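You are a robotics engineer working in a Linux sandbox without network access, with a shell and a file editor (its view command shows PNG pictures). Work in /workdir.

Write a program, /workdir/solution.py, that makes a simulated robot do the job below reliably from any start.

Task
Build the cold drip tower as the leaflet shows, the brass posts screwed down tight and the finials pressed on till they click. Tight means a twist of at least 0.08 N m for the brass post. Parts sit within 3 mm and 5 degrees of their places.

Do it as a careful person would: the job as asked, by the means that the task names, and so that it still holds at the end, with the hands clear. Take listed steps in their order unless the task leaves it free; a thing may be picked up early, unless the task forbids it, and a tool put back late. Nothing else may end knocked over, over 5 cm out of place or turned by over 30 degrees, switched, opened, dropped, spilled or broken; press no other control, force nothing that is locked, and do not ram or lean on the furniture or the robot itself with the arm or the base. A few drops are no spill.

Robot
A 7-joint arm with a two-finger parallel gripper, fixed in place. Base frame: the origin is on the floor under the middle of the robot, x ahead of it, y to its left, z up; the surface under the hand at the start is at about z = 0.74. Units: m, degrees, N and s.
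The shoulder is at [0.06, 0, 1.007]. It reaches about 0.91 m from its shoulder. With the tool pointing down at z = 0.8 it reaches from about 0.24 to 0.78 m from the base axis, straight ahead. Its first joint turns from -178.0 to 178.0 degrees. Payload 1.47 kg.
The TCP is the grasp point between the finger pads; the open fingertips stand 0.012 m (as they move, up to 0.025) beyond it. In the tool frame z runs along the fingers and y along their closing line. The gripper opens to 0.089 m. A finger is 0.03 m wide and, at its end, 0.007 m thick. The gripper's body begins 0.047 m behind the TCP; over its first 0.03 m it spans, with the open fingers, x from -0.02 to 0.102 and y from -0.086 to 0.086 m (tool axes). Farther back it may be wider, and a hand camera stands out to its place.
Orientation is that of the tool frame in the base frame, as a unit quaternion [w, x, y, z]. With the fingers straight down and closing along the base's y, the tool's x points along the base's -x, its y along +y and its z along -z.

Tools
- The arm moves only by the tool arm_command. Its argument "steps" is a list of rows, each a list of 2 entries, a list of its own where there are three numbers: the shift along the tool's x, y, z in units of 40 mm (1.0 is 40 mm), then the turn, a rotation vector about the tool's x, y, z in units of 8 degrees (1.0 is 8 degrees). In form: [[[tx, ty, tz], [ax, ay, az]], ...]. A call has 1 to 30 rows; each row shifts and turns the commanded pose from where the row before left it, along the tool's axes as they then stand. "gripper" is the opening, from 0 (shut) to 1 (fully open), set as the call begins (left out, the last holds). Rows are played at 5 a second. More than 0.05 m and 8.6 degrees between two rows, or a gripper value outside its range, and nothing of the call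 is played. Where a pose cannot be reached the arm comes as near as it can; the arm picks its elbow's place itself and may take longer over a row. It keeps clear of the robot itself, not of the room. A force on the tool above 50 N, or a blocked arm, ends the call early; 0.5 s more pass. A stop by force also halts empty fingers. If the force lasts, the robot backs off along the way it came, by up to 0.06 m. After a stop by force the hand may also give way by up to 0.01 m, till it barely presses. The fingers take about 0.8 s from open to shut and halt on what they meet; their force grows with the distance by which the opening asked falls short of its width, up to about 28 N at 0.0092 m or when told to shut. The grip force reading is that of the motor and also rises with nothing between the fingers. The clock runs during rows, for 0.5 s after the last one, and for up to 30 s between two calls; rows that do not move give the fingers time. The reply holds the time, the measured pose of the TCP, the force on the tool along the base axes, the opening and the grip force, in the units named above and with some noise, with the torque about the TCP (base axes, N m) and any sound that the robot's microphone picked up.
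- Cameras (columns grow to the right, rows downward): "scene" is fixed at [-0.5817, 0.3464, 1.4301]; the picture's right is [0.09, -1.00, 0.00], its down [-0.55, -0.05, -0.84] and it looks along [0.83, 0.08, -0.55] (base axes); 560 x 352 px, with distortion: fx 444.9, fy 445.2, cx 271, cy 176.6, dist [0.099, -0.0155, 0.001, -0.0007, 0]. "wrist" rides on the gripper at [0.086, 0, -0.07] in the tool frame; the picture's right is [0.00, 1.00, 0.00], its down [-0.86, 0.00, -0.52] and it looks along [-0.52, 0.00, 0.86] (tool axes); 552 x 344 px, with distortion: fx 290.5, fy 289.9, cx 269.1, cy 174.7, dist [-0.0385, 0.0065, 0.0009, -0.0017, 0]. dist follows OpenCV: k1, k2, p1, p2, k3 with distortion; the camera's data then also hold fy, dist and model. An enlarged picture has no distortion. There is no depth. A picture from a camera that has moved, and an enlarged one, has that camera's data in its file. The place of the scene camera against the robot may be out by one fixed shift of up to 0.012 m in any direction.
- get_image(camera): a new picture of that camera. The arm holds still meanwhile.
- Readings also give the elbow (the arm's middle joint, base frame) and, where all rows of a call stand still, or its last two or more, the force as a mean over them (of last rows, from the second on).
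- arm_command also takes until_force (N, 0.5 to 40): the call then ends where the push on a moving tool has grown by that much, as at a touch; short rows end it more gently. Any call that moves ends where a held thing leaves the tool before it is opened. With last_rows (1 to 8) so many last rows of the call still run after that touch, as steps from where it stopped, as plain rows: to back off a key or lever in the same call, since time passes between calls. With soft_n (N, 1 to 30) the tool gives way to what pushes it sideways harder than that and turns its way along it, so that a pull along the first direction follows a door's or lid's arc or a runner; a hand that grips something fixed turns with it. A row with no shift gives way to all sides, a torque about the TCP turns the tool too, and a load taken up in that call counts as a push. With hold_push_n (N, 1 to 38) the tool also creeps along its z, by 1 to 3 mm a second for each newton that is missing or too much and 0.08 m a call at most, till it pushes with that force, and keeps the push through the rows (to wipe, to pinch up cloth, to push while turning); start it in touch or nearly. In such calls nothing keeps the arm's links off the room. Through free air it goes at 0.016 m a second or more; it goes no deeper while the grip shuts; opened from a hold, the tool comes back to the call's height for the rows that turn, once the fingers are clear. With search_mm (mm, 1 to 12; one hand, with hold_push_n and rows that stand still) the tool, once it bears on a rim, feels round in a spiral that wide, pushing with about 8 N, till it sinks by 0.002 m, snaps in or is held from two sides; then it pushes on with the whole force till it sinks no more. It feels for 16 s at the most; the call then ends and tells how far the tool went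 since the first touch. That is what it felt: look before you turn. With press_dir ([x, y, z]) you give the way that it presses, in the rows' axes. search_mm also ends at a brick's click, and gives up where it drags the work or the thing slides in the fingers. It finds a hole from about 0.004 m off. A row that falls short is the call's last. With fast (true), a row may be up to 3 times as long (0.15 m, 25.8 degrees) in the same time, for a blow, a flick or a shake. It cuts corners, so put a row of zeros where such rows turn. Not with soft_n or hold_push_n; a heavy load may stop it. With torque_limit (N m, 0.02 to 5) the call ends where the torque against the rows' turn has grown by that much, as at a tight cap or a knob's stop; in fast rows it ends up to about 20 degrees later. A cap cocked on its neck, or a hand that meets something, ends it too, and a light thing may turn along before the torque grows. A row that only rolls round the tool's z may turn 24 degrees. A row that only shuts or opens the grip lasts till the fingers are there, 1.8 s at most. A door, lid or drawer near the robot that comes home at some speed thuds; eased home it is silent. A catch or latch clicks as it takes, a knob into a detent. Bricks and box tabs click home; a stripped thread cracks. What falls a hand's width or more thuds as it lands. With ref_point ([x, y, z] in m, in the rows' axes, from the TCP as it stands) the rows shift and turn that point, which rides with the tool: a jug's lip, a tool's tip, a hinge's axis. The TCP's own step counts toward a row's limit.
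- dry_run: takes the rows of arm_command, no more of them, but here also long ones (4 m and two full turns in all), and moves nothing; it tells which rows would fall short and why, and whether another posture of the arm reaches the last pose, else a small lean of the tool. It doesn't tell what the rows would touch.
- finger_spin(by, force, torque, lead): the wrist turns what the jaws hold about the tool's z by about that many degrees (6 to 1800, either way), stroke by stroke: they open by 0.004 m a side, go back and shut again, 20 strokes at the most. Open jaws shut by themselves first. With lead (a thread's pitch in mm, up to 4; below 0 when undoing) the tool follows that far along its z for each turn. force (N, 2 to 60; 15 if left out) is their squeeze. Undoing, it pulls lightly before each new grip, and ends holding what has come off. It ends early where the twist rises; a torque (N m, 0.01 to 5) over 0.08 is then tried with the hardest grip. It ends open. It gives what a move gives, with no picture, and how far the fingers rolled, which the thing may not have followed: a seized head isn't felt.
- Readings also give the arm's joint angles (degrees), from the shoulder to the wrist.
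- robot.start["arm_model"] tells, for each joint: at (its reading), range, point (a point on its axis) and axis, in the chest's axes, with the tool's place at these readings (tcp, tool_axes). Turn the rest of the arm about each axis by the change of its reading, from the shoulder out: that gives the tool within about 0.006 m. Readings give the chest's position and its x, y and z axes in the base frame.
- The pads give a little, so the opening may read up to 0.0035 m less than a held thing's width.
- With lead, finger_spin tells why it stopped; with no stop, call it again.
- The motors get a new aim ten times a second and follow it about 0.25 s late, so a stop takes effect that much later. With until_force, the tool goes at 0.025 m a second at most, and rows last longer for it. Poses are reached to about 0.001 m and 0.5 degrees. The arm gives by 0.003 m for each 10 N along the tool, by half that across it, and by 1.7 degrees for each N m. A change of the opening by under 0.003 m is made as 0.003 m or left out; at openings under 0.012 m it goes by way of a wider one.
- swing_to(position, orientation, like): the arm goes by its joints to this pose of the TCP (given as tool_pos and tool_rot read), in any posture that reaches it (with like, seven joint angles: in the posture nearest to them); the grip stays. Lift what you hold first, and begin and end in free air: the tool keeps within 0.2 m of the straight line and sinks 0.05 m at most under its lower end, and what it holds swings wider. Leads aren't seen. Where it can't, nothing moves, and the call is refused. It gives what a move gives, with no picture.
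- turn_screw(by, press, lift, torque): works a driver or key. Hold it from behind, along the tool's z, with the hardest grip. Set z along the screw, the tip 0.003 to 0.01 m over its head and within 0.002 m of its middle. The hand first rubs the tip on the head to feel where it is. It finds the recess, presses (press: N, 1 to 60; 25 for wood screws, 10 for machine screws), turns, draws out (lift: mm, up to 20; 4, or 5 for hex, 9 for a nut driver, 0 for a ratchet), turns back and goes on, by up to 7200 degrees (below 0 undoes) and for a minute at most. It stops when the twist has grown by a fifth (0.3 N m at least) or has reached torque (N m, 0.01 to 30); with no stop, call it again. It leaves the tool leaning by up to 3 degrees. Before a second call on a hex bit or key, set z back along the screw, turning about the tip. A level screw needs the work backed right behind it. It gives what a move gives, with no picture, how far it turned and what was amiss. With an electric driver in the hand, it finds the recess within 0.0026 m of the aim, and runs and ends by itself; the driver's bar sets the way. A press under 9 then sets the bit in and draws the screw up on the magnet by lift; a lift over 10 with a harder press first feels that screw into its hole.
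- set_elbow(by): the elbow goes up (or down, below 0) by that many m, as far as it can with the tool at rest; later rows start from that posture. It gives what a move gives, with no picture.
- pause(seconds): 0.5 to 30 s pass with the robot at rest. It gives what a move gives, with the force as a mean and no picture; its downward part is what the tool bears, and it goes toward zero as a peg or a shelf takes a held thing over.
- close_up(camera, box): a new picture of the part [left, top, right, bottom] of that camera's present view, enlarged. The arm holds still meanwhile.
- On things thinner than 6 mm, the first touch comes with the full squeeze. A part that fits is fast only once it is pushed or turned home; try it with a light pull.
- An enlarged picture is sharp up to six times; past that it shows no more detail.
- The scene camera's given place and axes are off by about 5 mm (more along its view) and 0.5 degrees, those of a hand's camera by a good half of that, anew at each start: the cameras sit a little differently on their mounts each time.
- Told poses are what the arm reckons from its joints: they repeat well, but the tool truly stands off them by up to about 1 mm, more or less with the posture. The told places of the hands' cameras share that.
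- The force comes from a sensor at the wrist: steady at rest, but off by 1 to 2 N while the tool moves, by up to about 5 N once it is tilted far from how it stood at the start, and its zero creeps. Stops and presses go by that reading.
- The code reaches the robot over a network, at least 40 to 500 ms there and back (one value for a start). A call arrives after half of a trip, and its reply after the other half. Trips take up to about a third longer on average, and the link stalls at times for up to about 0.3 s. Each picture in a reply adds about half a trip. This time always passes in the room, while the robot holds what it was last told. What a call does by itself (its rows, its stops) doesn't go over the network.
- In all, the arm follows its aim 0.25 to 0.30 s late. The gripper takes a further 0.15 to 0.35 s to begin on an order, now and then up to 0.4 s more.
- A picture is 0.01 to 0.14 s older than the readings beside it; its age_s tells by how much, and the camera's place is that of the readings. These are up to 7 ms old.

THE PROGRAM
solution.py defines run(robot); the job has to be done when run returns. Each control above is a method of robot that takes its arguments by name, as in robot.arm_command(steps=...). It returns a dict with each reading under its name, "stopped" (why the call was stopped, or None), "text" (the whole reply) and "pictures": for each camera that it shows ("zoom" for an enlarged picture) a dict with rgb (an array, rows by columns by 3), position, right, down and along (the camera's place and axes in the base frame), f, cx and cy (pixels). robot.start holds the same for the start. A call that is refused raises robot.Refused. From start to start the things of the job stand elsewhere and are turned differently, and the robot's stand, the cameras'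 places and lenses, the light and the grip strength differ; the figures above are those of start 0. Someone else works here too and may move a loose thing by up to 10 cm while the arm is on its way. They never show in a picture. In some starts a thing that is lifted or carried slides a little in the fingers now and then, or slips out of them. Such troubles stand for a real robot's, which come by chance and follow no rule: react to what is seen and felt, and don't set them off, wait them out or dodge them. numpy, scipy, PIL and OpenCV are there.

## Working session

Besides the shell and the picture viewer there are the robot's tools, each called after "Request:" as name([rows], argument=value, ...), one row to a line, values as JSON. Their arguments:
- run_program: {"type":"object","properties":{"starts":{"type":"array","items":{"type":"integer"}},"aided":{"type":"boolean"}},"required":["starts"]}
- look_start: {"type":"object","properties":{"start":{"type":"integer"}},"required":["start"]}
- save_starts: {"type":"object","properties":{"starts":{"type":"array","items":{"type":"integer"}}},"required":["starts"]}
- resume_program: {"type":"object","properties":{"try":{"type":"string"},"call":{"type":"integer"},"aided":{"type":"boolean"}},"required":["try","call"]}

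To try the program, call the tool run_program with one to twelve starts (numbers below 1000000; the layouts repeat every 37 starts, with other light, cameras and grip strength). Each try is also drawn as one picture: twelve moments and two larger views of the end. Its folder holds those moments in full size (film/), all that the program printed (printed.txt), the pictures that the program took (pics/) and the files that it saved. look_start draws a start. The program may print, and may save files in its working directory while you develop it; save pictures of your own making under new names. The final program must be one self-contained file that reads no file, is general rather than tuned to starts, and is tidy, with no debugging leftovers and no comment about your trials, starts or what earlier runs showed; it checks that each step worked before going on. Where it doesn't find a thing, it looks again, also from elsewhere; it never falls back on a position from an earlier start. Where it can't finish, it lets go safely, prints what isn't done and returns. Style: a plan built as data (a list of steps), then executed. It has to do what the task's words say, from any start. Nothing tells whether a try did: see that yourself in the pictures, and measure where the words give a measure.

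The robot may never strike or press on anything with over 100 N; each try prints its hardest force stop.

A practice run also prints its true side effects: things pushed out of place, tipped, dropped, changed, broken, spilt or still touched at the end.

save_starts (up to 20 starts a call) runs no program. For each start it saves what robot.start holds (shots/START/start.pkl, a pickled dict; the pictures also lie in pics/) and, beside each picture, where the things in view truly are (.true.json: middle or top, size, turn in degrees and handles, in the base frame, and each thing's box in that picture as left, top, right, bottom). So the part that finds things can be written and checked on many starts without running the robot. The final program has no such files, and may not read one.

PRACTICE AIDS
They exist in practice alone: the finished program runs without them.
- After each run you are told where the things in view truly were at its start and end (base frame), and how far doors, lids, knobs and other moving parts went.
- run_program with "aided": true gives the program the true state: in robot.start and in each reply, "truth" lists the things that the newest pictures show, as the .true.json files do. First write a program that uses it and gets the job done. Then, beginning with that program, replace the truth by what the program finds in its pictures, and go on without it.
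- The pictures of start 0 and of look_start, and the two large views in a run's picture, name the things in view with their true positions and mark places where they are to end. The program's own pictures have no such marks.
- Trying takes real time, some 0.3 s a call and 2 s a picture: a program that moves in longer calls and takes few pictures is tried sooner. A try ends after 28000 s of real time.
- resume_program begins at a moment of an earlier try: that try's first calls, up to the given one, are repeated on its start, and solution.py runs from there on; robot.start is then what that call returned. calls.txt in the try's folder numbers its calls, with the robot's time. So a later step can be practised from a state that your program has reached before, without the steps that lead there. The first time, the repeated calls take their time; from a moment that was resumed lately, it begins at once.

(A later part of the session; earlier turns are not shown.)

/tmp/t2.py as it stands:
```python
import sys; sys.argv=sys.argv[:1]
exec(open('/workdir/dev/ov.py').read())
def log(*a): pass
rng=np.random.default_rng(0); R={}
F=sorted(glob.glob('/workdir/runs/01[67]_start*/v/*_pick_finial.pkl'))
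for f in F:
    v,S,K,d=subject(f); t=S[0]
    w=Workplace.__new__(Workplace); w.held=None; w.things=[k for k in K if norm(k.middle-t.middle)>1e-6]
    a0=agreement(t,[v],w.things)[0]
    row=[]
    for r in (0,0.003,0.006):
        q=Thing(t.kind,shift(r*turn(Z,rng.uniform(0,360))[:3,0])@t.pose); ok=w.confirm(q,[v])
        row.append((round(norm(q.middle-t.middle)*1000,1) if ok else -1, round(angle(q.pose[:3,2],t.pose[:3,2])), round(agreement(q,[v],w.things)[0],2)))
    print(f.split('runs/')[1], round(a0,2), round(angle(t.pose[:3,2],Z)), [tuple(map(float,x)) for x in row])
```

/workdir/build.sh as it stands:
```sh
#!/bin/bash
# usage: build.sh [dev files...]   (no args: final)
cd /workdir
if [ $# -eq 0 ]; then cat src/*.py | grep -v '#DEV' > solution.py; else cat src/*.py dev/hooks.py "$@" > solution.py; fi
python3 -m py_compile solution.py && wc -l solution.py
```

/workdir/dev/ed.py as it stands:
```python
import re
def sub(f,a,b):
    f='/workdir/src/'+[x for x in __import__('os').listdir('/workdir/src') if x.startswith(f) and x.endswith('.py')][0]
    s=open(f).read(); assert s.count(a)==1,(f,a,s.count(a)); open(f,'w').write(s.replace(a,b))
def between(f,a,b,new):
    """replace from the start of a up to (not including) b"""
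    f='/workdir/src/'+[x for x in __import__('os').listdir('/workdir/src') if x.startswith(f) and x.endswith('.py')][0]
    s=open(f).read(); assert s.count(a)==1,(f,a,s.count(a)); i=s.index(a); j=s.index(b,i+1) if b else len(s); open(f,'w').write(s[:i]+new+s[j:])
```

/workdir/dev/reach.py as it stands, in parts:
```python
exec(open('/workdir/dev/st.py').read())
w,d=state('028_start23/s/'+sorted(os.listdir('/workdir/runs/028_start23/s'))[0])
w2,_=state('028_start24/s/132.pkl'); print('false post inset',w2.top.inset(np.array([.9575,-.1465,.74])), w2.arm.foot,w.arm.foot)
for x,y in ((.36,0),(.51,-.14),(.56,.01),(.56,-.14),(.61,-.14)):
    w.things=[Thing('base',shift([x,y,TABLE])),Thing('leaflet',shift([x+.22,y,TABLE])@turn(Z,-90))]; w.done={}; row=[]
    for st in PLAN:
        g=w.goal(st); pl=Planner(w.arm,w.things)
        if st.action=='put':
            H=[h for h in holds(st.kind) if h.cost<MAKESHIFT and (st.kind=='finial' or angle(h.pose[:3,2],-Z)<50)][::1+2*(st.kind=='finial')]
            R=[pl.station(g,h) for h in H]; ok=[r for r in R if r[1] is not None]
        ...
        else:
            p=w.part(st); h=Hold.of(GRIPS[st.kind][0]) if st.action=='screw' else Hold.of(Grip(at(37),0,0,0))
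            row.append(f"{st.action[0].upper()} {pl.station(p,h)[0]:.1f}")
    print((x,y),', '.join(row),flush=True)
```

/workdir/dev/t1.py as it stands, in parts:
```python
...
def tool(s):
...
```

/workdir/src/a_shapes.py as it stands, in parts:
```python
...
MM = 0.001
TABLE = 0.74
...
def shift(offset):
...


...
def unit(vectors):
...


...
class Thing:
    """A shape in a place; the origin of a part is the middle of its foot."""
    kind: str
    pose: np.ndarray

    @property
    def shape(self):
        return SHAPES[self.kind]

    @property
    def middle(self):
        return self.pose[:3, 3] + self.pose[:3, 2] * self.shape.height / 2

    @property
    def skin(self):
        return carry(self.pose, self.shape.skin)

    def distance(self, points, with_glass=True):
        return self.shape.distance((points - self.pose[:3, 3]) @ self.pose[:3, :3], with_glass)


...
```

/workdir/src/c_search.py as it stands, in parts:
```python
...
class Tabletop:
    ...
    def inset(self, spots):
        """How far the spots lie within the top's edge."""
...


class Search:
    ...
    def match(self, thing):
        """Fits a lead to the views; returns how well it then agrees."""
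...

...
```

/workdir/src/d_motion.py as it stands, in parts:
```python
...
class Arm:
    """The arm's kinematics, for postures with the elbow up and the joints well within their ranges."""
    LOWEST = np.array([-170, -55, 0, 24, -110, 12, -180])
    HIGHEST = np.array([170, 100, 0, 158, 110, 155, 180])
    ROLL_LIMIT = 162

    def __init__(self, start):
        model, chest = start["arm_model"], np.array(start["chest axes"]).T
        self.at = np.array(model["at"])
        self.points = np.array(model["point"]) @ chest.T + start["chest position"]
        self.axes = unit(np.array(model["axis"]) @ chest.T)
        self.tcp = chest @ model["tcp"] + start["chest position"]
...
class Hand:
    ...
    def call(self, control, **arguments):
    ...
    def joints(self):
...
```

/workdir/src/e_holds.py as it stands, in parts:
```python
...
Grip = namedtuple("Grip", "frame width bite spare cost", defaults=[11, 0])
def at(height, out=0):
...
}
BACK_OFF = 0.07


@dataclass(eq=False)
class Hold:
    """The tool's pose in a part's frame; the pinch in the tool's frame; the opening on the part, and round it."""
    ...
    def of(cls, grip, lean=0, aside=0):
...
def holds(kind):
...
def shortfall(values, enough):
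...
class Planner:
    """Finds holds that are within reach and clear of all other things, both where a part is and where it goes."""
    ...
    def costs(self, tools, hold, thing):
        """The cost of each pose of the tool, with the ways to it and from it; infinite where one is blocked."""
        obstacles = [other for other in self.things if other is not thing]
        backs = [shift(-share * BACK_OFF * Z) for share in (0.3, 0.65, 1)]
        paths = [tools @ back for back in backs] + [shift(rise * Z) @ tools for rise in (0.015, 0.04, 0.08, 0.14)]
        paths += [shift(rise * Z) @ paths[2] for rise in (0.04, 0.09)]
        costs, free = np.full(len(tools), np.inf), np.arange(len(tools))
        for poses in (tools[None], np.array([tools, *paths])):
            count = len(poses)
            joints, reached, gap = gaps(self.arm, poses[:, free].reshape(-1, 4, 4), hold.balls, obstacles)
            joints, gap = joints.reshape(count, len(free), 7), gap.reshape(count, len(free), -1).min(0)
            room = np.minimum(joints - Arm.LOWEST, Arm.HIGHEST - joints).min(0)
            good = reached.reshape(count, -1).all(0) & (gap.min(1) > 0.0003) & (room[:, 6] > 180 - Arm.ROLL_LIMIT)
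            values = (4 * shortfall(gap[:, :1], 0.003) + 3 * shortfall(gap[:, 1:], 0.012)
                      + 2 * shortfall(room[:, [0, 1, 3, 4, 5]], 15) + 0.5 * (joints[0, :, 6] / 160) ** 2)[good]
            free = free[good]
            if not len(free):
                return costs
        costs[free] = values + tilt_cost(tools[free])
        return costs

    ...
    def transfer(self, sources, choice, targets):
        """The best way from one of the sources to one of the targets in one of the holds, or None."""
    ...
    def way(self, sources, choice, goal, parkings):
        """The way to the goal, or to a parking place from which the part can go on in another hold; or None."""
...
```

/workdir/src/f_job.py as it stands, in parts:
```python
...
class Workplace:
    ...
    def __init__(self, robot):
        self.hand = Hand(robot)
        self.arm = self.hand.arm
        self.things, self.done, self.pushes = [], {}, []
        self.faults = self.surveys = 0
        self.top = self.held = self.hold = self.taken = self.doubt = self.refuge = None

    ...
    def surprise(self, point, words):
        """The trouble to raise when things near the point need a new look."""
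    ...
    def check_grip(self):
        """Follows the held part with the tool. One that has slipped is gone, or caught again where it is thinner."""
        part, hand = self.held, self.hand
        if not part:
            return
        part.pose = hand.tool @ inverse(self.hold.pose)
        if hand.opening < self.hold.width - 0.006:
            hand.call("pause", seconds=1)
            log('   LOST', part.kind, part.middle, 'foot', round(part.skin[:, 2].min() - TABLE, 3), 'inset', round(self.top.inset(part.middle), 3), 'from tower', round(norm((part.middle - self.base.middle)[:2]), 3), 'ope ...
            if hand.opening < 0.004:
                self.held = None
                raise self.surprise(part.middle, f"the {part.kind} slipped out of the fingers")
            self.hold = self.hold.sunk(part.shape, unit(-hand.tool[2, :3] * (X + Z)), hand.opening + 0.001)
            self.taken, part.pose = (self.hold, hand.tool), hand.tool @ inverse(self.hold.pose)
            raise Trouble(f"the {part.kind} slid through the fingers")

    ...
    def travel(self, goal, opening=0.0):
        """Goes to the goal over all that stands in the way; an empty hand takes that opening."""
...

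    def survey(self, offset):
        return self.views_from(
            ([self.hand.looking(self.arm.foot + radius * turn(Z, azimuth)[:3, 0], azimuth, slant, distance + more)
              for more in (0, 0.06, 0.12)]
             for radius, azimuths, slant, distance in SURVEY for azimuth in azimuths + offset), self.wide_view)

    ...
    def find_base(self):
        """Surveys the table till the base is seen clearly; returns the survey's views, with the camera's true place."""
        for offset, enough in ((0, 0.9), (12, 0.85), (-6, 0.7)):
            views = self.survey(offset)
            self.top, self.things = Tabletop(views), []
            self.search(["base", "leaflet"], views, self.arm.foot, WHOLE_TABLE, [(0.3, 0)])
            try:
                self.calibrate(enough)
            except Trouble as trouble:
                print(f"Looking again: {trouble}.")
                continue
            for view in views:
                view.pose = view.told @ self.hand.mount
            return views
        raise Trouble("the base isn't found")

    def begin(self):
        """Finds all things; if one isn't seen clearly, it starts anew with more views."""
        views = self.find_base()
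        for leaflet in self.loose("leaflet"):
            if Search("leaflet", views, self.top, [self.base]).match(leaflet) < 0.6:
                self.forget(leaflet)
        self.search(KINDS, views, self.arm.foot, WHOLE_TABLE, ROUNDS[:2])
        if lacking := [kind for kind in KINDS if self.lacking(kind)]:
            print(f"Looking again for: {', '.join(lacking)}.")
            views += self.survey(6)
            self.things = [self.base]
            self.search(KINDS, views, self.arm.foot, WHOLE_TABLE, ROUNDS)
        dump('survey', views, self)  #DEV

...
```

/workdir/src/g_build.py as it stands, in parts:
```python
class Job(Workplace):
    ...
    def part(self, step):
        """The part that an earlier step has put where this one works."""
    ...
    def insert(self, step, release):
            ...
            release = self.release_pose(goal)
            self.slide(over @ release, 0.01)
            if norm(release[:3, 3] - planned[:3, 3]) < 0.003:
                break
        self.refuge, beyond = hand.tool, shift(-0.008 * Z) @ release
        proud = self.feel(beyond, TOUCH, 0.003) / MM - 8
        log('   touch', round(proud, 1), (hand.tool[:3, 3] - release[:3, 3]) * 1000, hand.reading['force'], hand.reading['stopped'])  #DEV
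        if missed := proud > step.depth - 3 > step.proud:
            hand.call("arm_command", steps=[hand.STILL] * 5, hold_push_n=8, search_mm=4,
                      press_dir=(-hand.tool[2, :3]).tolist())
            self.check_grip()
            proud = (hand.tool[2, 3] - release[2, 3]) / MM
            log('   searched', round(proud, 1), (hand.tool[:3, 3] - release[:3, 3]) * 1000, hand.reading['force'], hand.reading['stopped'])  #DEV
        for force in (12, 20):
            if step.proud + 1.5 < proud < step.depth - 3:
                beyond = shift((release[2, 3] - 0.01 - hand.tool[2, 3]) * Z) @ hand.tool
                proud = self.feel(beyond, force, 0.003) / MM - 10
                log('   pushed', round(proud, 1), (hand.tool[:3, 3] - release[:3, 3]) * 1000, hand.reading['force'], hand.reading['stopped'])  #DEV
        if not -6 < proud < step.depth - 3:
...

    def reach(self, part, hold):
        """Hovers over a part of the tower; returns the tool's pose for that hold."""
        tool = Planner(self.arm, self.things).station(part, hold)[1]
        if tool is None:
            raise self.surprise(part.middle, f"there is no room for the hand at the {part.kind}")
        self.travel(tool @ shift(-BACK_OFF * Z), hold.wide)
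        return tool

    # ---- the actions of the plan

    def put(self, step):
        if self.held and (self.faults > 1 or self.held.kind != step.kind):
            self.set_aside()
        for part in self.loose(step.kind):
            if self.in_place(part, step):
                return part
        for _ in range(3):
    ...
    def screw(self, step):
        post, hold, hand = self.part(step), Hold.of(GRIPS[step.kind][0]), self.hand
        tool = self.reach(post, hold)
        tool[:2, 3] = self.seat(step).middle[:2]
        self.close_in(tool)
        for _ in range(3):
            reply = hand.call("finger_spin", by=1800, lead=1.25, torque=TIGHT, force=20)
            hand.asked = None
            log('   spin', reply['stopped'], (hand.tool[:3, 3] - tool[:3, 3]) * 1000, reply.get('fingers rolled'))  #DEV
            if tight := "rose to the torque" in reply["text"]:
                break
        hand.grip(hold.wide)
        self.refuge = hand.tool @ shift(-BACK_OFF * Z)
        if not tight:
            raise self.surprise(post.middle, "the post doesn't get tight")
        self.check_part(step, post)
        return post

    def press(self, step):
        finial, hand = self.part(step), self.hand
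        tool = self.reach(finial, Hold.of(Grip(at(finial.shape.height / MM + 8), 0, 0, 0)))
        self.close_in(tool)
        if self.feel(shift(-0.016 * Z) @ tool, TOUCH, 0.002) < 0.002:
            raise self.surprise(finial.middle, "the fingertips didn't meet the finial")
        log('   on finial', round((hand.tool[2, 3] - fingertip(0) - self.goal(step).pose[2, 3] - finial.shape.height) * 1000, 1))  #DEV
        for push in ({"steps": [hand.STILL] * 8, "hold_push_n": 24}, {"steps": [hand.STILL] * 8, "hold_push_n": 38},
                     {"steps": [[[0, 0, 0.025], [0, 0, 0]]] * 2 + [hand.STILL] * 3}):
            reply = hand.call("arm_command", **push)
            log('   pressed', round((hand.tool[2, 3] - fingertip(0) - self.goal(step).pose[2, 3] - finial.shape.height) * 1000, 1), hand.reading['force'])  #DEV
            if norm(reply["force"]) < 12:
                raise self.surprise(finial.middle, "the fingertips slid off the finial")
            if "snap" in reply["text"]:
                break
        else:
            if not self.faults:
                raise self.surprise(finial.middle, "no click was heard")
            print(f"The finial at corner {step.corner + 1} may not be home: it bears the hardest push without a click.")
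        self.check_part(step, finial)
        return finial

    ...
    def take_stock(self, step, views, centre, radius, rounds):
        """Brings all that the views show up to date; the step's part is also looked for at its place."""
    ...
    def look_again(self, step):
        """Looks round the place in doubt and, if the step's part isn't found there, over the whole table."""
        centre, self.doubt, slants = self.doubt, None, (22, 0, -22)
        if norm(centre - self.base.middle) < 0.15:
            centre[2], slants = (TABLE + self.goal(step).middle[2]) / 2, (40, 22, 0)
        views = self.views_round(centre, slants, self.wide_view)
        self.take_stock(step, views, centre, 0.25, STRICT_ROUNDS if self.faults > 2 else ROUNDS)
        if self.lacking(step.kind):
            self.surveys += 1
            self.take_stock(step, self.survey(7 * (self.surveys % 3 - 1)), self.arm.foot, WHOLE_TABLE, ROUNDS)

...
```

```bash
cd /workdir && cp -r src /tmp/src_bak6 && cat src/c_search.py
```

```text
# ---------------------------------------------------------------- finding things

# How many there are of each kind, in the order of the search; its colour against the table's; how much that varies.
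Kind = namedtuple("Kind", "count colour spread")
KINDS = {
    "base": Kind(1, (-0.39, 0.02, -0.37), 1.2),
    "leaflet": Kind(1, (-0.19, -0.05, 0.41), 1.0),
    "rack": Kind(1, (-0.31, 0.17, 0.23), 1.0),
    "walnut yoke": Kind(1, (-0.38, 0.02, -0.33), 1.0),
    "maple yoke": Kind(1, (-0.29, 0.15, 0.33), 1.0),
    "spreader": Kind(1, (-0.12, -0.15, 0.48), 0.8),
    "flask": Kind(1, (-0.47, 0.41, -0.57), 1.3),
    "cup": Kind(1, (-0.34, 0.24, -0.14), 1.5),
    "lid": Kind(1, (-0.45, 0.15, -0.58), 1.5),
    "water cylinder": Kind(1, (-0.12, 0.08, -0.36), 1.6),
    "sieve": Kind(1, (-0.15, -0.13, -0.15), 1.3),
    "brew cylinder": Kind(1, (-0.03, -0.06, -0.12), 1.0),
    "black post": Kind(3, (-0.26, 0.04, -1.0), 1.2),
    "brass post": Kind(3, (-0.55, 0.89, -0.22), 1.7),
    "valve": Kind(1, (-0.40, 0.68, -0.11), 1.8),
    "finial": Kind(3, (-0.39, 0.71, -0.19), 1.6),
}
USUAL_TILTS = {"finial": [84, 0], "valve": [0, 60]}
SUPPORTS = {"rack": 0.012, "base": 0.024}
LEVEL = freedom((2, 2, 0), (0, 0, 4))
LYING = freedom((2, 2, 0.7), (3, 3, 5))
SEEN, FAINT, GONE = 0.5, 0.4, 0.12


def grid(low, high, step, height=TABLE):
    xs, ys = (spaced(a, b, step * 1.0001) for a, b in zip(low, high))
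    return np.stack(np.meshgrid(xs, ys, height, indexing="ij"), -1).reshape(-1, 3)


def overlap(first, second, depth=0.004):
    apart = norm(first.middle - second.middle)
    if apart > (first.shape.size + second.shape.size) / 2:
        return False
    return apart < 0.012 or min(first.distance(second.skin).min(), second.distance(first.skin).min()) < -depth


def in_sight(thing, views, blockers):
    """How many times over the views would show the thing."""
    probes = carry(thing.pose, thing.shape.core)
    return sum((view.shows(probes) & ~hidden(probes, view.eye, blockers)).mean() for view in views)


def settle(thing, views, known, reach, fewest):
    """Fits a loose thing to the views, a lying one also end for end; returns how well it then agrees."""
    views = [view for view in views if view.shows(thing.skin[::10]).any()]
    lying = abs(thing.pose[2, 2]) < 0.999
    pivot, spread = thing.skin.mean(0), (LYING if lying else LEVEL) * np.clip(len(views), 1, 2)
    rivals = [Thing(thing.kind, shift(pivot) @ turn(Z, yaw) @ shift(-pivot) @ thing.pose)
              for yaw in (0, 180)[:1 + lying]]
    for rival in rivals:
        fit([rival], views, spread, known, reaches=np.geomspace(reach, 0.8, 7))
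    values = [agreement(rival, views, known, fewest=fewest)[0] for rival in rivals]
    thing.pose = rivals[np.argmax(values)].pose
    return max(values)


def home_in(thing, views, span):
    """Brings a large thing close to its edges by trying all level shifts and turns in a span that shrinks."""
    while span > 0.004:
        offsets, pivot = grid([-span] * 2, [span] * 2, span / 3.5, 0), thing.skin.mean(0)
        poses = [shift(pivot) @ turn(Z, yaw) @ shift(-pivot) @ thing.pose
                 for yaw in np.degrees(np.linspace(-1.6, 1.6, 5) * span / thing.shape.size)]
        values = np.array([agreement(Thing(thing.kind, pose), views, (), offsets, span / 3.5) for pose in poses])
        turned, shifted = np.unravel_index(values.argmax(), values.shape)
        thing.pose, span = shift(offsets[shifted]) @ poses[turned], 0.5 * span


def realign(thing, views, known, span):
    """Gets a fit that has caught on a neighbouring edge onto the right one, by trying all level shifts in that span."""
    offsets = grid([-span] * 2, [span] * 2, span / 4.5, 0)
    values = agreement(thing, views, known, offsets, span / 4) - 12 * norm(offsets)
    thing.pose = shift(offsets[values.argmax()]) @ thing.pose
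    fit([thing], views, LEVEL, known, reaches=np.geomspace(span / 2 / MM, 0.6, 4))


def slid(thing, view, pinch, downs):
    """The held thing as the view shows it, and how well that agrees.

    It may have slid in one of the directions `downs`, or swung about the y axis of the frame `pinch`.
    """
    lengths, rough = np.arange(0, 0.024, 0.0008), []
    for swing, down in product(range(-32, 33, 2), downs):
        trial = Thing(thing.kind, pinch @ turn(Y, swing) @ inverse(pinch) @ thing.pose)
        costs = 0.04 + 4 * lengths + 0.006 * abs(swing)
        values = agreement(trial, [view], (), np.outer(lengths, down), 0.001) - costs
        best = values.argmax()
        rough.append((values[best], costs[best], Thing(thing.kind, shift(lengths[best] * down) @ trial.pose)))
    matches = []
    for _, cost, trial in [(0, 0, copy(thing)), *sorted(rough, key=lambda match: -match[0])[:8]]:
        fit([trial], [view], freedom((0.2, 0.3, 0.2), (0.5, 0.8, 0.5)), (), pinch[:3, :3], (1.5, 1, 0.7, 0.5))
        matches.append((trial, agreement(trial, [view], slack=0.0005)[0] - cost))
    return max(matches, key=lambda match: match[1])


Calibration = namedtuple("Calibration", "value base mount")


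def calibration(base, views, mount):
    """The base's pose and the camera's mount, fitted to the views together from these first guesses."""
    base = copy(base)
    for view in views:
        view.pose = view.told @ mount
    for reaches in ((8, 6, 4, 3, 2), (3, 2, 1.5, 1.5, 1), (1.5, 1, 0.8, 0.6)):
        mount = mount @ fit([base], views, freedom((5, 5, 0), (0, 0, 5)), reaches=reaches,
                            mount_spread=freedom((4, 4, 8), (0.5, 0.5, 0.5)))
        base.pose = max((base.pose @ turn(Z, yaw) for yaw in range(-60, 60, 3)),
                        key=lambda pose: agreement(Thing("base", pose), views)[0])
    return Calibration(agreement(base, views)[0], base, mount)


def best_calibration(base, views):
    """The base's rim has several edges side by side, so the fit starts from many depths, then anew from the best."""
    tries = [calibration(base, views, shift(depth * MM * Z)) for depth in range(-15, 16, 6)]
    for offset in (0 * X, X, -X, Y, -Y, Z, -Z, 0 * X):
        best = max(tries, key=lambda one: one.value)
        tries.append(calibration(best.base, views, best.mount @ shift(0.003 * offset)))
    return max(tries, key=lambda one: one.value)


class Tabletop:
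    """The green top as a set of pictures shows it."""

    def __init__(self, views):
        samples = colour(np.vstack([view.rgb[view.open][::200] for view in views]))
        self.colour = np.median(samples[samples[:, 0] > np.percentile(samples[:, 0], 80)], axis=0)
        for _ in range(3):
            self.colour = np.median(samples[self.green(samples)], axis=0)
        spots = grid((-0.4, -1), (1.1, 1), 0.01)
        mask = np.uint8(self.bare(spots, views)).reshape(150, 200)
        _, labels, stats, _ = cv2.connectedComponentsWithStats(cv2.morphologyEx(mask, cv2.MORPH_OPEN, np.ones((3, 3))))
        top = labels.ravel() == 1 + stats[1:, cv2.CC_STAT_AREA].argmax()
        self.corners = cv2.boxPoints(cv2.minAreaRect(np.float32(spots[top, :2])))

    def green(self, colours):
        return norm((colours - self.colour) / [0.09, 0.22, 2]) < 1

    def bare(self, spots, views):
        """Whether most of the views that show each spot see the top there."""
        return 0 < sum(view.shows(spots) * (2 * self.green(colour(lookup(view.soft, view.project(spots) / 2))) - 1)
                       for view in views)

    def inset(self, spots):
        """How far the spots lie within the top's edge."""
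        inward = unit(np.roll(self.corners, -1, axis=0) - self.corners)
        return np.min([(spots[..., :2] - corner) @ way for corner, way in zip(self.corners, inward)], axis=0)


class Search:
    """Looks through pictures for one kind of thing, resting on the table, the rack or the base.

    A thing that has fallen over catches the light differently, so its colour is given some leeway.
    """

    def __init__(self, kind, views, top, known, fallen=False):
        self.kind, self.shape, self.top, self.known = kind, SHAPES[kind], top, known
        self.leeway = 0.3 * fallen
        opaque = [thing for thing in known if not thing.shape.period and not thing.kind.endswith("cylinder")]
        self.views = views = [view.without(opaque) for view in views]
        self.slack = np.clip(min(self.shape.size / 25, self.shape.radius / 4), 0.002, 0.013)
        self.fewest = min(1.2, 0.6 * len(views))
        self.share = 0.38 / KINDS[kind].spread
        self.masks = {view: view.open[::2, ::2] * (2 * np.int8(self.coloured(view.soft)) - 1) for view in views}

    def coloured(self, rgb):
        """Which pixels have the kind's colour; glaring ones have lost much of theirs, unless the kind is dark."""
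        _, usual, spread = KINDS[self.kind]
        glare = np.interp(rgb.max(-1), (180, 250), (0, 1.3)) * (usual[2] > 0)
        return norm((colour(rgb) - self.top.colour - usual) / [0.13, 0.25, 0.7]) < spread + glare + self.leeway

    def find(self, centre, radius, tilts, count, least, rises=(0,)):
        """Up to `count` things within the radius of the centre, the best matches first."""
        leads = [lead for spots in self.patches(centre, radius, rises) for tilt in tilts
                 for lead in self.leads(spots, tilt)]
        leads.sort(key=lambda lead: -lead[0])
        matches, found, near = [], [], 0.6 * self.shape.radius + 0.005
        while leads and len(matches) < 6 + 6 * count + len(tilts):
            same = [thing for _, thing in leads if norm(thing.middle - leads[0][1].middle) < near]
            leads = [lead for lead in leads if norm(lead[1].middle - same[0].middle) >= near]
            if not any(overlap(same[0], other, 0.008) for other in self.known if other.kind not in SUPPORTS):
                matches += [(self.match(thing), thing) for thing in same[:3]]
        matches.sort(key=lambda match: -match[0])
        self.matches = matches  #DEV
        for value, thing in matches:
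            if value > least and len(found) < count and not any(overlap(thing, other) for other in self.known + found):
                realign(thing, self.views, self.known, np.clip(self.shape.size / 45, 0.002, 0.006))
                found.append(thing)
        return found

    def match(self, thing):
        """Fits a lead to the views; returns how well it then agrees."""
        if self.shape.period:
            home_in(thing, self.views, 2.2 * self.slack)
        return settle(thing, self.views, self.known, 3 if self.shape.period else 1.5 * self.slack / MM, self.fewest)

    def patches(self, centre, radius, rises):
        """The places to try, in sets so small that a thing looks alike all over each."""
        side = 40 * self.slack
        for middle in grid(centre[:2] - radius, centre[:2] + radius, side):
            spots = middle + grid([-side / 2] * 2, [side / 2] * 2, 1.5 * self.slack, 0)
            spots = spots[(norm(spots[:, :2] - centre[:2]) < radius) & (self.top.inset(spots) > -0.005)]
            for thing in self.known:
                if thing.kind in SUPPORTS:
                    beside = thing.distance(spots + 0.006 * Z)
                    raised = spots[beside < 0.012] * (X + Y) + (thing.pose[2, 3] + SUPPORTS[thing.kind]) * Z
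                    spots = np.vstack([spots[beside > 0], raised])
                elif len(spots) and norm(thing.middle - middle) < thing.shape.size + side:
                    spots = spots[thing.distance(spots + 0.006 * Z) > 0.004]
            spots = np.vstack([spots + rise * Z for rise in rises])
            if len(spots):
                yield spots[spots[:, 2] > TABLE - 0.002]

    def shares(self, spots, probes, views):
        """For each spot: the share of the probes in sight that have the kind's colour."""
        found = np.array([lookup(self.masks[view], view.project(spots[:, None] + probes) / 2) for view in views])
        return (found == 1).sum((0, 2)) / np.maximum((found != 0).sum((0, 2)), 0.6 * len(probes))

    def alike(self, spots, probes, views):
        return spots[self.shares(spots, probes, views) > self.share]

    def leads(self, spots, tilt):
        """Pairs of rough agreement, in edges and in colour, and thing."""
        views = [view for view in self.views if view.shows(np.vstack([spots, spots + self.shape.height * Z])).any()]
        rest, yaws = self.shape.resting(tilt), self.shape.yaws(tilt, np.degrees(4 * self.slack / self.shape.size))
        if views and tilt and len(yaws) > 1:
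            spots = self.alike(spots, carry(rest, self.shape.height / 2 * Z + 0.004 * np.eye(3)), views)
        for yaw in yaws if views and len(spots) else ():
            pose = turn(Z, yaw) @ rest
            core = carry(pose, self.shape.core)
            here = self.alike(spots[self.top.inset(spots[:, None] + core).min(1) > -0.03], core, views)
            if not len(here):
                continue
            middle = here.mean(0)
            edges = agreement(Thing(self.kind, shift(middle) @ pose), views, (), here - middle, self.slack, self.fewest)
            here, edges = here[edges > 0.2], edges[edges > 0.2]
            values = edges + self.shares(here, carry(pose, self.shape.filling), views)
            for _ in range(3):
                if values.any():
                    best = here[values.argmax()]
                    yield values.max(), Thing(self.kind, shift(best) @ pose)
                    values[norm(here - best) < 2 * self.shape.radius] = 0
```

```bash
cd /workdir && cat > /tmp/e.py <<'E'
exec(open('/workdir/dev/ed.py').read())
sub('d','''    """The arm's kinematics, for postures with the elbow up and the joints well within their ranges."""''','''    """The arm's kinematics, for postures with the elbow up, clear of the joints' ends and of the robot's mast."""''')
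sub('d','HIGHEST = np.array([170, 100, 0, 158, 110, 155, 180])','HIGHEST = np.array([108, 100, 0, 170, 110, 155, 180])')
sub('e','''BACK_OFF = 0.07
''','''BACK_OFF = 0.07
CEILING = TABLE + 0.4  # the tool needs to go no higher to clear all that stands on the table
''')
sub('e','''        paths += [shift(rise * Z) @ paths[2] for rise in (0.04, 0.09)]
''','''        paths = np.array(paths + [shift(rise * Z) @ paths[2] for rise in (0.04, 0.09)])
        paths[..., 2, 3] = paths[..., 2, 3].clip(None, CEILING)
''')
sub('e','''            values = (4 * shortfall(gap[:, :1], 0.003) + 3 * shortfall(gap[:, 1:], 0.012)
                      + 2 * shortfall(room[:, [0, 1, 3, 4, 5]], 15) + 0.5 * (joints[0, :, 6] / 160) ** 2)[good]
''','''            values = (4 * shortfall(gap[:, :1], 0.003) + 3 * shortfall(gap[:, 1:], 0.012)
                      + 2 * shortfall(room[:, [0, 1, 3, 4, 5]], [6, 15, 30, 15, 15])
                      + 0.5 * (joints[0, :, 6] / 160) ** 2)[good]
''')
between('g','    def reach(self, part, hold):','    # ---- the actions','''    def reach(self, part, choice):
        """Hovers over a part of the tower; returns the tool's pose for the best of those holds."""
        if not (way := Planner(self.arm, self.things).transfer([None], choice, [part])):
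            raise self.surprise(part.middle, f"there is no room for the hand at the {part.kind}")
        self.travel(way.release @ shift(-BACK_OFF * Z), way.hold.wide)
        return way.release

''')
sub('g','tool = self.reach(post, hold)','tool = self.reach(post, [hold])')
sub('g','tool = self.reach(finial, Hold.of(Grip(at(finial.shape.height / MM + 8), 0, 0, 0)))','tool = self.reach(finial, [Hold.of(OVER_FINIAL, lean) for lean in (0, -15, 15)])')
sub('g','''        for push in ({"steps": [hand.STILL] * 8, "hold_push_n": 24}, {"steps": [hand.STILL] * 8, "hold_push_n": 38},
                     {"steps": [[[0, 0, 0.025], [0, 0, 0]]] * 2 + [hand.STILL] * 3}):
''','''        steady = {"steps": [hand.STILL] * 8, "press_dir": hand.down.tolist()}
        further = {"steps": [[(0.025 * hand.down).tolist(), [0, 0, 0]]] * 2 + [hand.STILL] * 3}
        for push in ({**steady, "hold_push_n": 24}, {**steady, "hold_push_n": 38}, further):
''')
sub('g','''            hand.call("arm_command", steps=[hand.STILL] * 5, hold_push_n=8, search_mm=4,
                      press_dir=(-hand.tool[2, :3]).tolist())
''','''            hand.call("arm_command", steps=[hand.STILL] * 5, hold_push_n=8, search_mm=4, press_dir=hand.down.tolist())
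''')
sub('f','unit(-hand.tool[2, :3] * (X + Z))','unit(hand.down * (X + Z))')
sub('d','''    @property
    def opening(self):''','''    @property
    def down(self):
        """The way down, in the tool's frame."""
        return -self.tool[2, :3]

    @property
    def opening(self):''')
sub('e','''BACK_OFF = 0.07
''','''OVER_FINIAL = Grip(at(19), 0, -18, 0)
BACK_OFF = 0.07
''')
sub('f','''    def survey(self, offset):
        return''','''    def survey(self):
        """Views of the whole table, from other places than the last time."""
        offset = next(self.survey_offsets)
        return''')
sub('f','''        self.faults = self.surveys = 0
''','''        self.faults, self.survey_offsets = 0, cycle((0, -12, -6))
''')
sub('f','''        for offset, enough in ((0, 0.9), (12, 0.85), (-6, 0.7)):
            views = self.survey(offset)''','''        for enough in (0.9, 0.85, 0.7):
            views = self.survey()''')
sub('f','self.survey(6)','self.survey()')
sub('g','''            self.surveys += 1
            self.take_stock(step, self.survey(7 * (self.surveys % 3 - 1)), self.arm.foot''','''            self.take_stock(step, self.survey(), self.arm.foot''')
sub('c','''        for value, thing in matches:
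            if value > least and''','''        for value, thing in (match for match in matches if self.top.inset(match[1].middle) > 0):
            if value > least and''')
E
python3 /tmp/e.py; head -20 src/a_shapes.py; grep -n "surveys\|survey(" src/*.py dev/*.py | head -20
```

```text
"""Builds the cold drip tower of the leaflet.

The wrist camera finds every thing by matching the edges of a model of it. The steps of PLAN are then done
one by one: look again, choose a hold that is free at both ends, carry, set down by touch, check.
Lengths are in metres and angles in degrees, except that shapes and holds are written in millimetres.
"""
from collections import Counter, namedtuple
from contextlib import suppress
from copy import copy
from dataclasses import dataclass, replace
from functools import cache, cached_property, partial
from itertools import product

import cv2
import numpy as np
from scipy.ndimage import maximum_filter1d, uniform_filter1d
from scipy.spatial.transform import Rotation, Slerp

cv2.setNumThreads(1)

src/f_job.py:201:    def survey(self):
src/f_job.py:242:            views = self.survey()
src/f_job.py:264:            views += self.survey()
src/g_build.py:332:            self.take_stock(step, self.survey(), self.arm.foot, WHOLE_TABLE, ROUNDS)
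dev/bigtest.py:3:S=pickle.load(open('/workdir/dev/surveys.pkl','rb'))
```

```bash
cd /workdir && sed -i 's/^from itertools import product/from itertools import cycle, product/' src/a_shapes.py && ./build.sh dev/none.py && head -12 dev/t2.py && sed -i 's/^for x,y in .*/for x,y in ((.39,.03),(.51,-.14),(.56,.01),(.56,-.14),(.61,-.14),(.66,-.14)):/; s/h=Hold.of(GRIPS\[st.kind\]\[0\]) if st.action==.screw. else Hold.of(Grip(at(37),0,0,0))/H=[Hold.of(GRIPS[st.kind][0])] if st.action=="screw" else [Hold.of(OVER_FINIAL,l) for l in (0,-15,15)]; way=pl.transfer([None],H,[p])/; s/{pl.station(p,h)\[0\]:.1f}/{way and (round(float(way.cost),1),H.index(way.hold))}/' dev/reach.py && time python3 dev/reach.py
```

```text
2000 solution.py
import sys,pickle,time,os,resource
os.environ['OPENBLAS_NUM_THREADS']='1'
sys.path.insert(0,'/workdir')
from mont import mont
for f in sorted(x[:-3] for x in os.listdir('/workdir/src') if x.endswith('.py')): exec(compile(open(f'/workdir/src/{f}.py').read(),f,'exec'))
np.set_printoptions(precision=4, suppress=True, linewidth=200)
NAMES={'amber flask':'flask','steel sieve':'sieve','china spreader':'spreader','drip valve':'valve','walnut lid':'lid','brass finial':'finial','valve holder':'cup','peg board':'rack'}
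def mkview(v,M=np.eye(4)):
    T=v['told']
    return View(dict(rgb=cv2.imdecode(v['png'],1),f=v['f'],cx=v['centre'][0],cy=v['centre'][1],position=T[:3,3],right=T[:3,0],down=T[:3,1],along=T[:3,2]),v['tool'],v['opening'],M)
def load(n,M=np.eye(4)):
    d=pickle.load(open(f'/workdir/runs/012_start{n}/data.pkl','rb'))
false post inset -0.00989957432351734 [0.0601 0.0002 0.74  ] [0.0601 0.0002 0.74  ]
(0.39, 0.03) bras 53/55, S (0.1, 0), bras 53/55, S (0.9, 0), bras 53/55, S (1.0, 0), flas 23/38, waln 28/28, brew 21/21, siev 15/23, spre 3/21, blac 42/42, blac 42/42, blac 42/42, mapl 28/28, fini 15/24, P (0.1, 0), fini 15/24, P (0.1, 0), fini 15/24, P (0.1, 0), valv 3/21, wate 21/21, lid 13/32
(0.51, -0.14) bras 53/55, S (0.1, 0), bras 53/55, S (0.1, 0), bras 53/55, S (0.1, 0), flas 23/38, waln 28/28, brew 21/21, siev 15/23, spre 3/21, blac 42/42, blac 42/42, blac 42/42, mapl 28/28, fini 15/24, P (0.1, 0), fini 15/24, P (0.1, 0), fini 15/24, P (0.1, 0), valv 3/21, wate 21/21, lid 13/32
(0.56, 0.01) bras 53/55, S (0.1, 0), bras 53/55, S (0.1, 0), bras 53/55, S (0.1, 0), flas 23/38, waln 28/28, brew 21/21, siev 15/23, spre 3/21, blac 42/42, blac 42/42, blac 42/42, mapl 28/28, fini 15/24, P (0.1, 0), fini 15/24, P (0.1, 0), fini 15/24, P (0.1, 0), valv 3/21, wate 21/21, lid 13/32
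(0.56, -0.14) bras 53/55, S (0.1, 0), bras 53/55, S (0.1, 0), bras 53/55, S (0.1, 0), flas 23/38, waln 28/28, brew 21/21, siev 15/23, spre 3/21, blac 42/42, blac 42/42, blac 42/42, mapl 28/28, fini 15/24, P (0.2, 0), fini 15/24, P (0.1, 0), fini 15/24, P (0.1, 0), valv 3/21, wate 21/21, lid 13/32
(0.61, -0.14) bras 53/55, S (0.1, 0), bras 53/55, S (0.1, 0), bras 53/55, S (0.1, 0), flas 23/38, waln 28/28, brew 21/21, siev 15/23, spre 3/21, blac 38/42!, blac 42/42, blac 42/42, mapl 26/28, fini 14/24!, P (0.5, 2), fini 15/24, P (0.1, 0), fini 15/24, P (0.1, 0), valv 3/21, wate 21/21, lid 13/32
(0.66, -0.14) bras 52/55, S None, bras 53/55, S (0.1, 0), bras 53/55, S (0.1, 0), flas 23/38, waln 26/28, brew 21/21, siev 15/23, spre 3/21, blac 37/42!, blac 42/42, blac 42/42, mapl 23/28, fini 12/24!, P (0.9, 1), fini 15/24, P (0.1, 0), fini 15/24, P (0.4, 2), valv 0/21!, wate 18/21!, lid 10/32!
real	3m15.444s
user	3m15.218s
sys	0m0.140s
```

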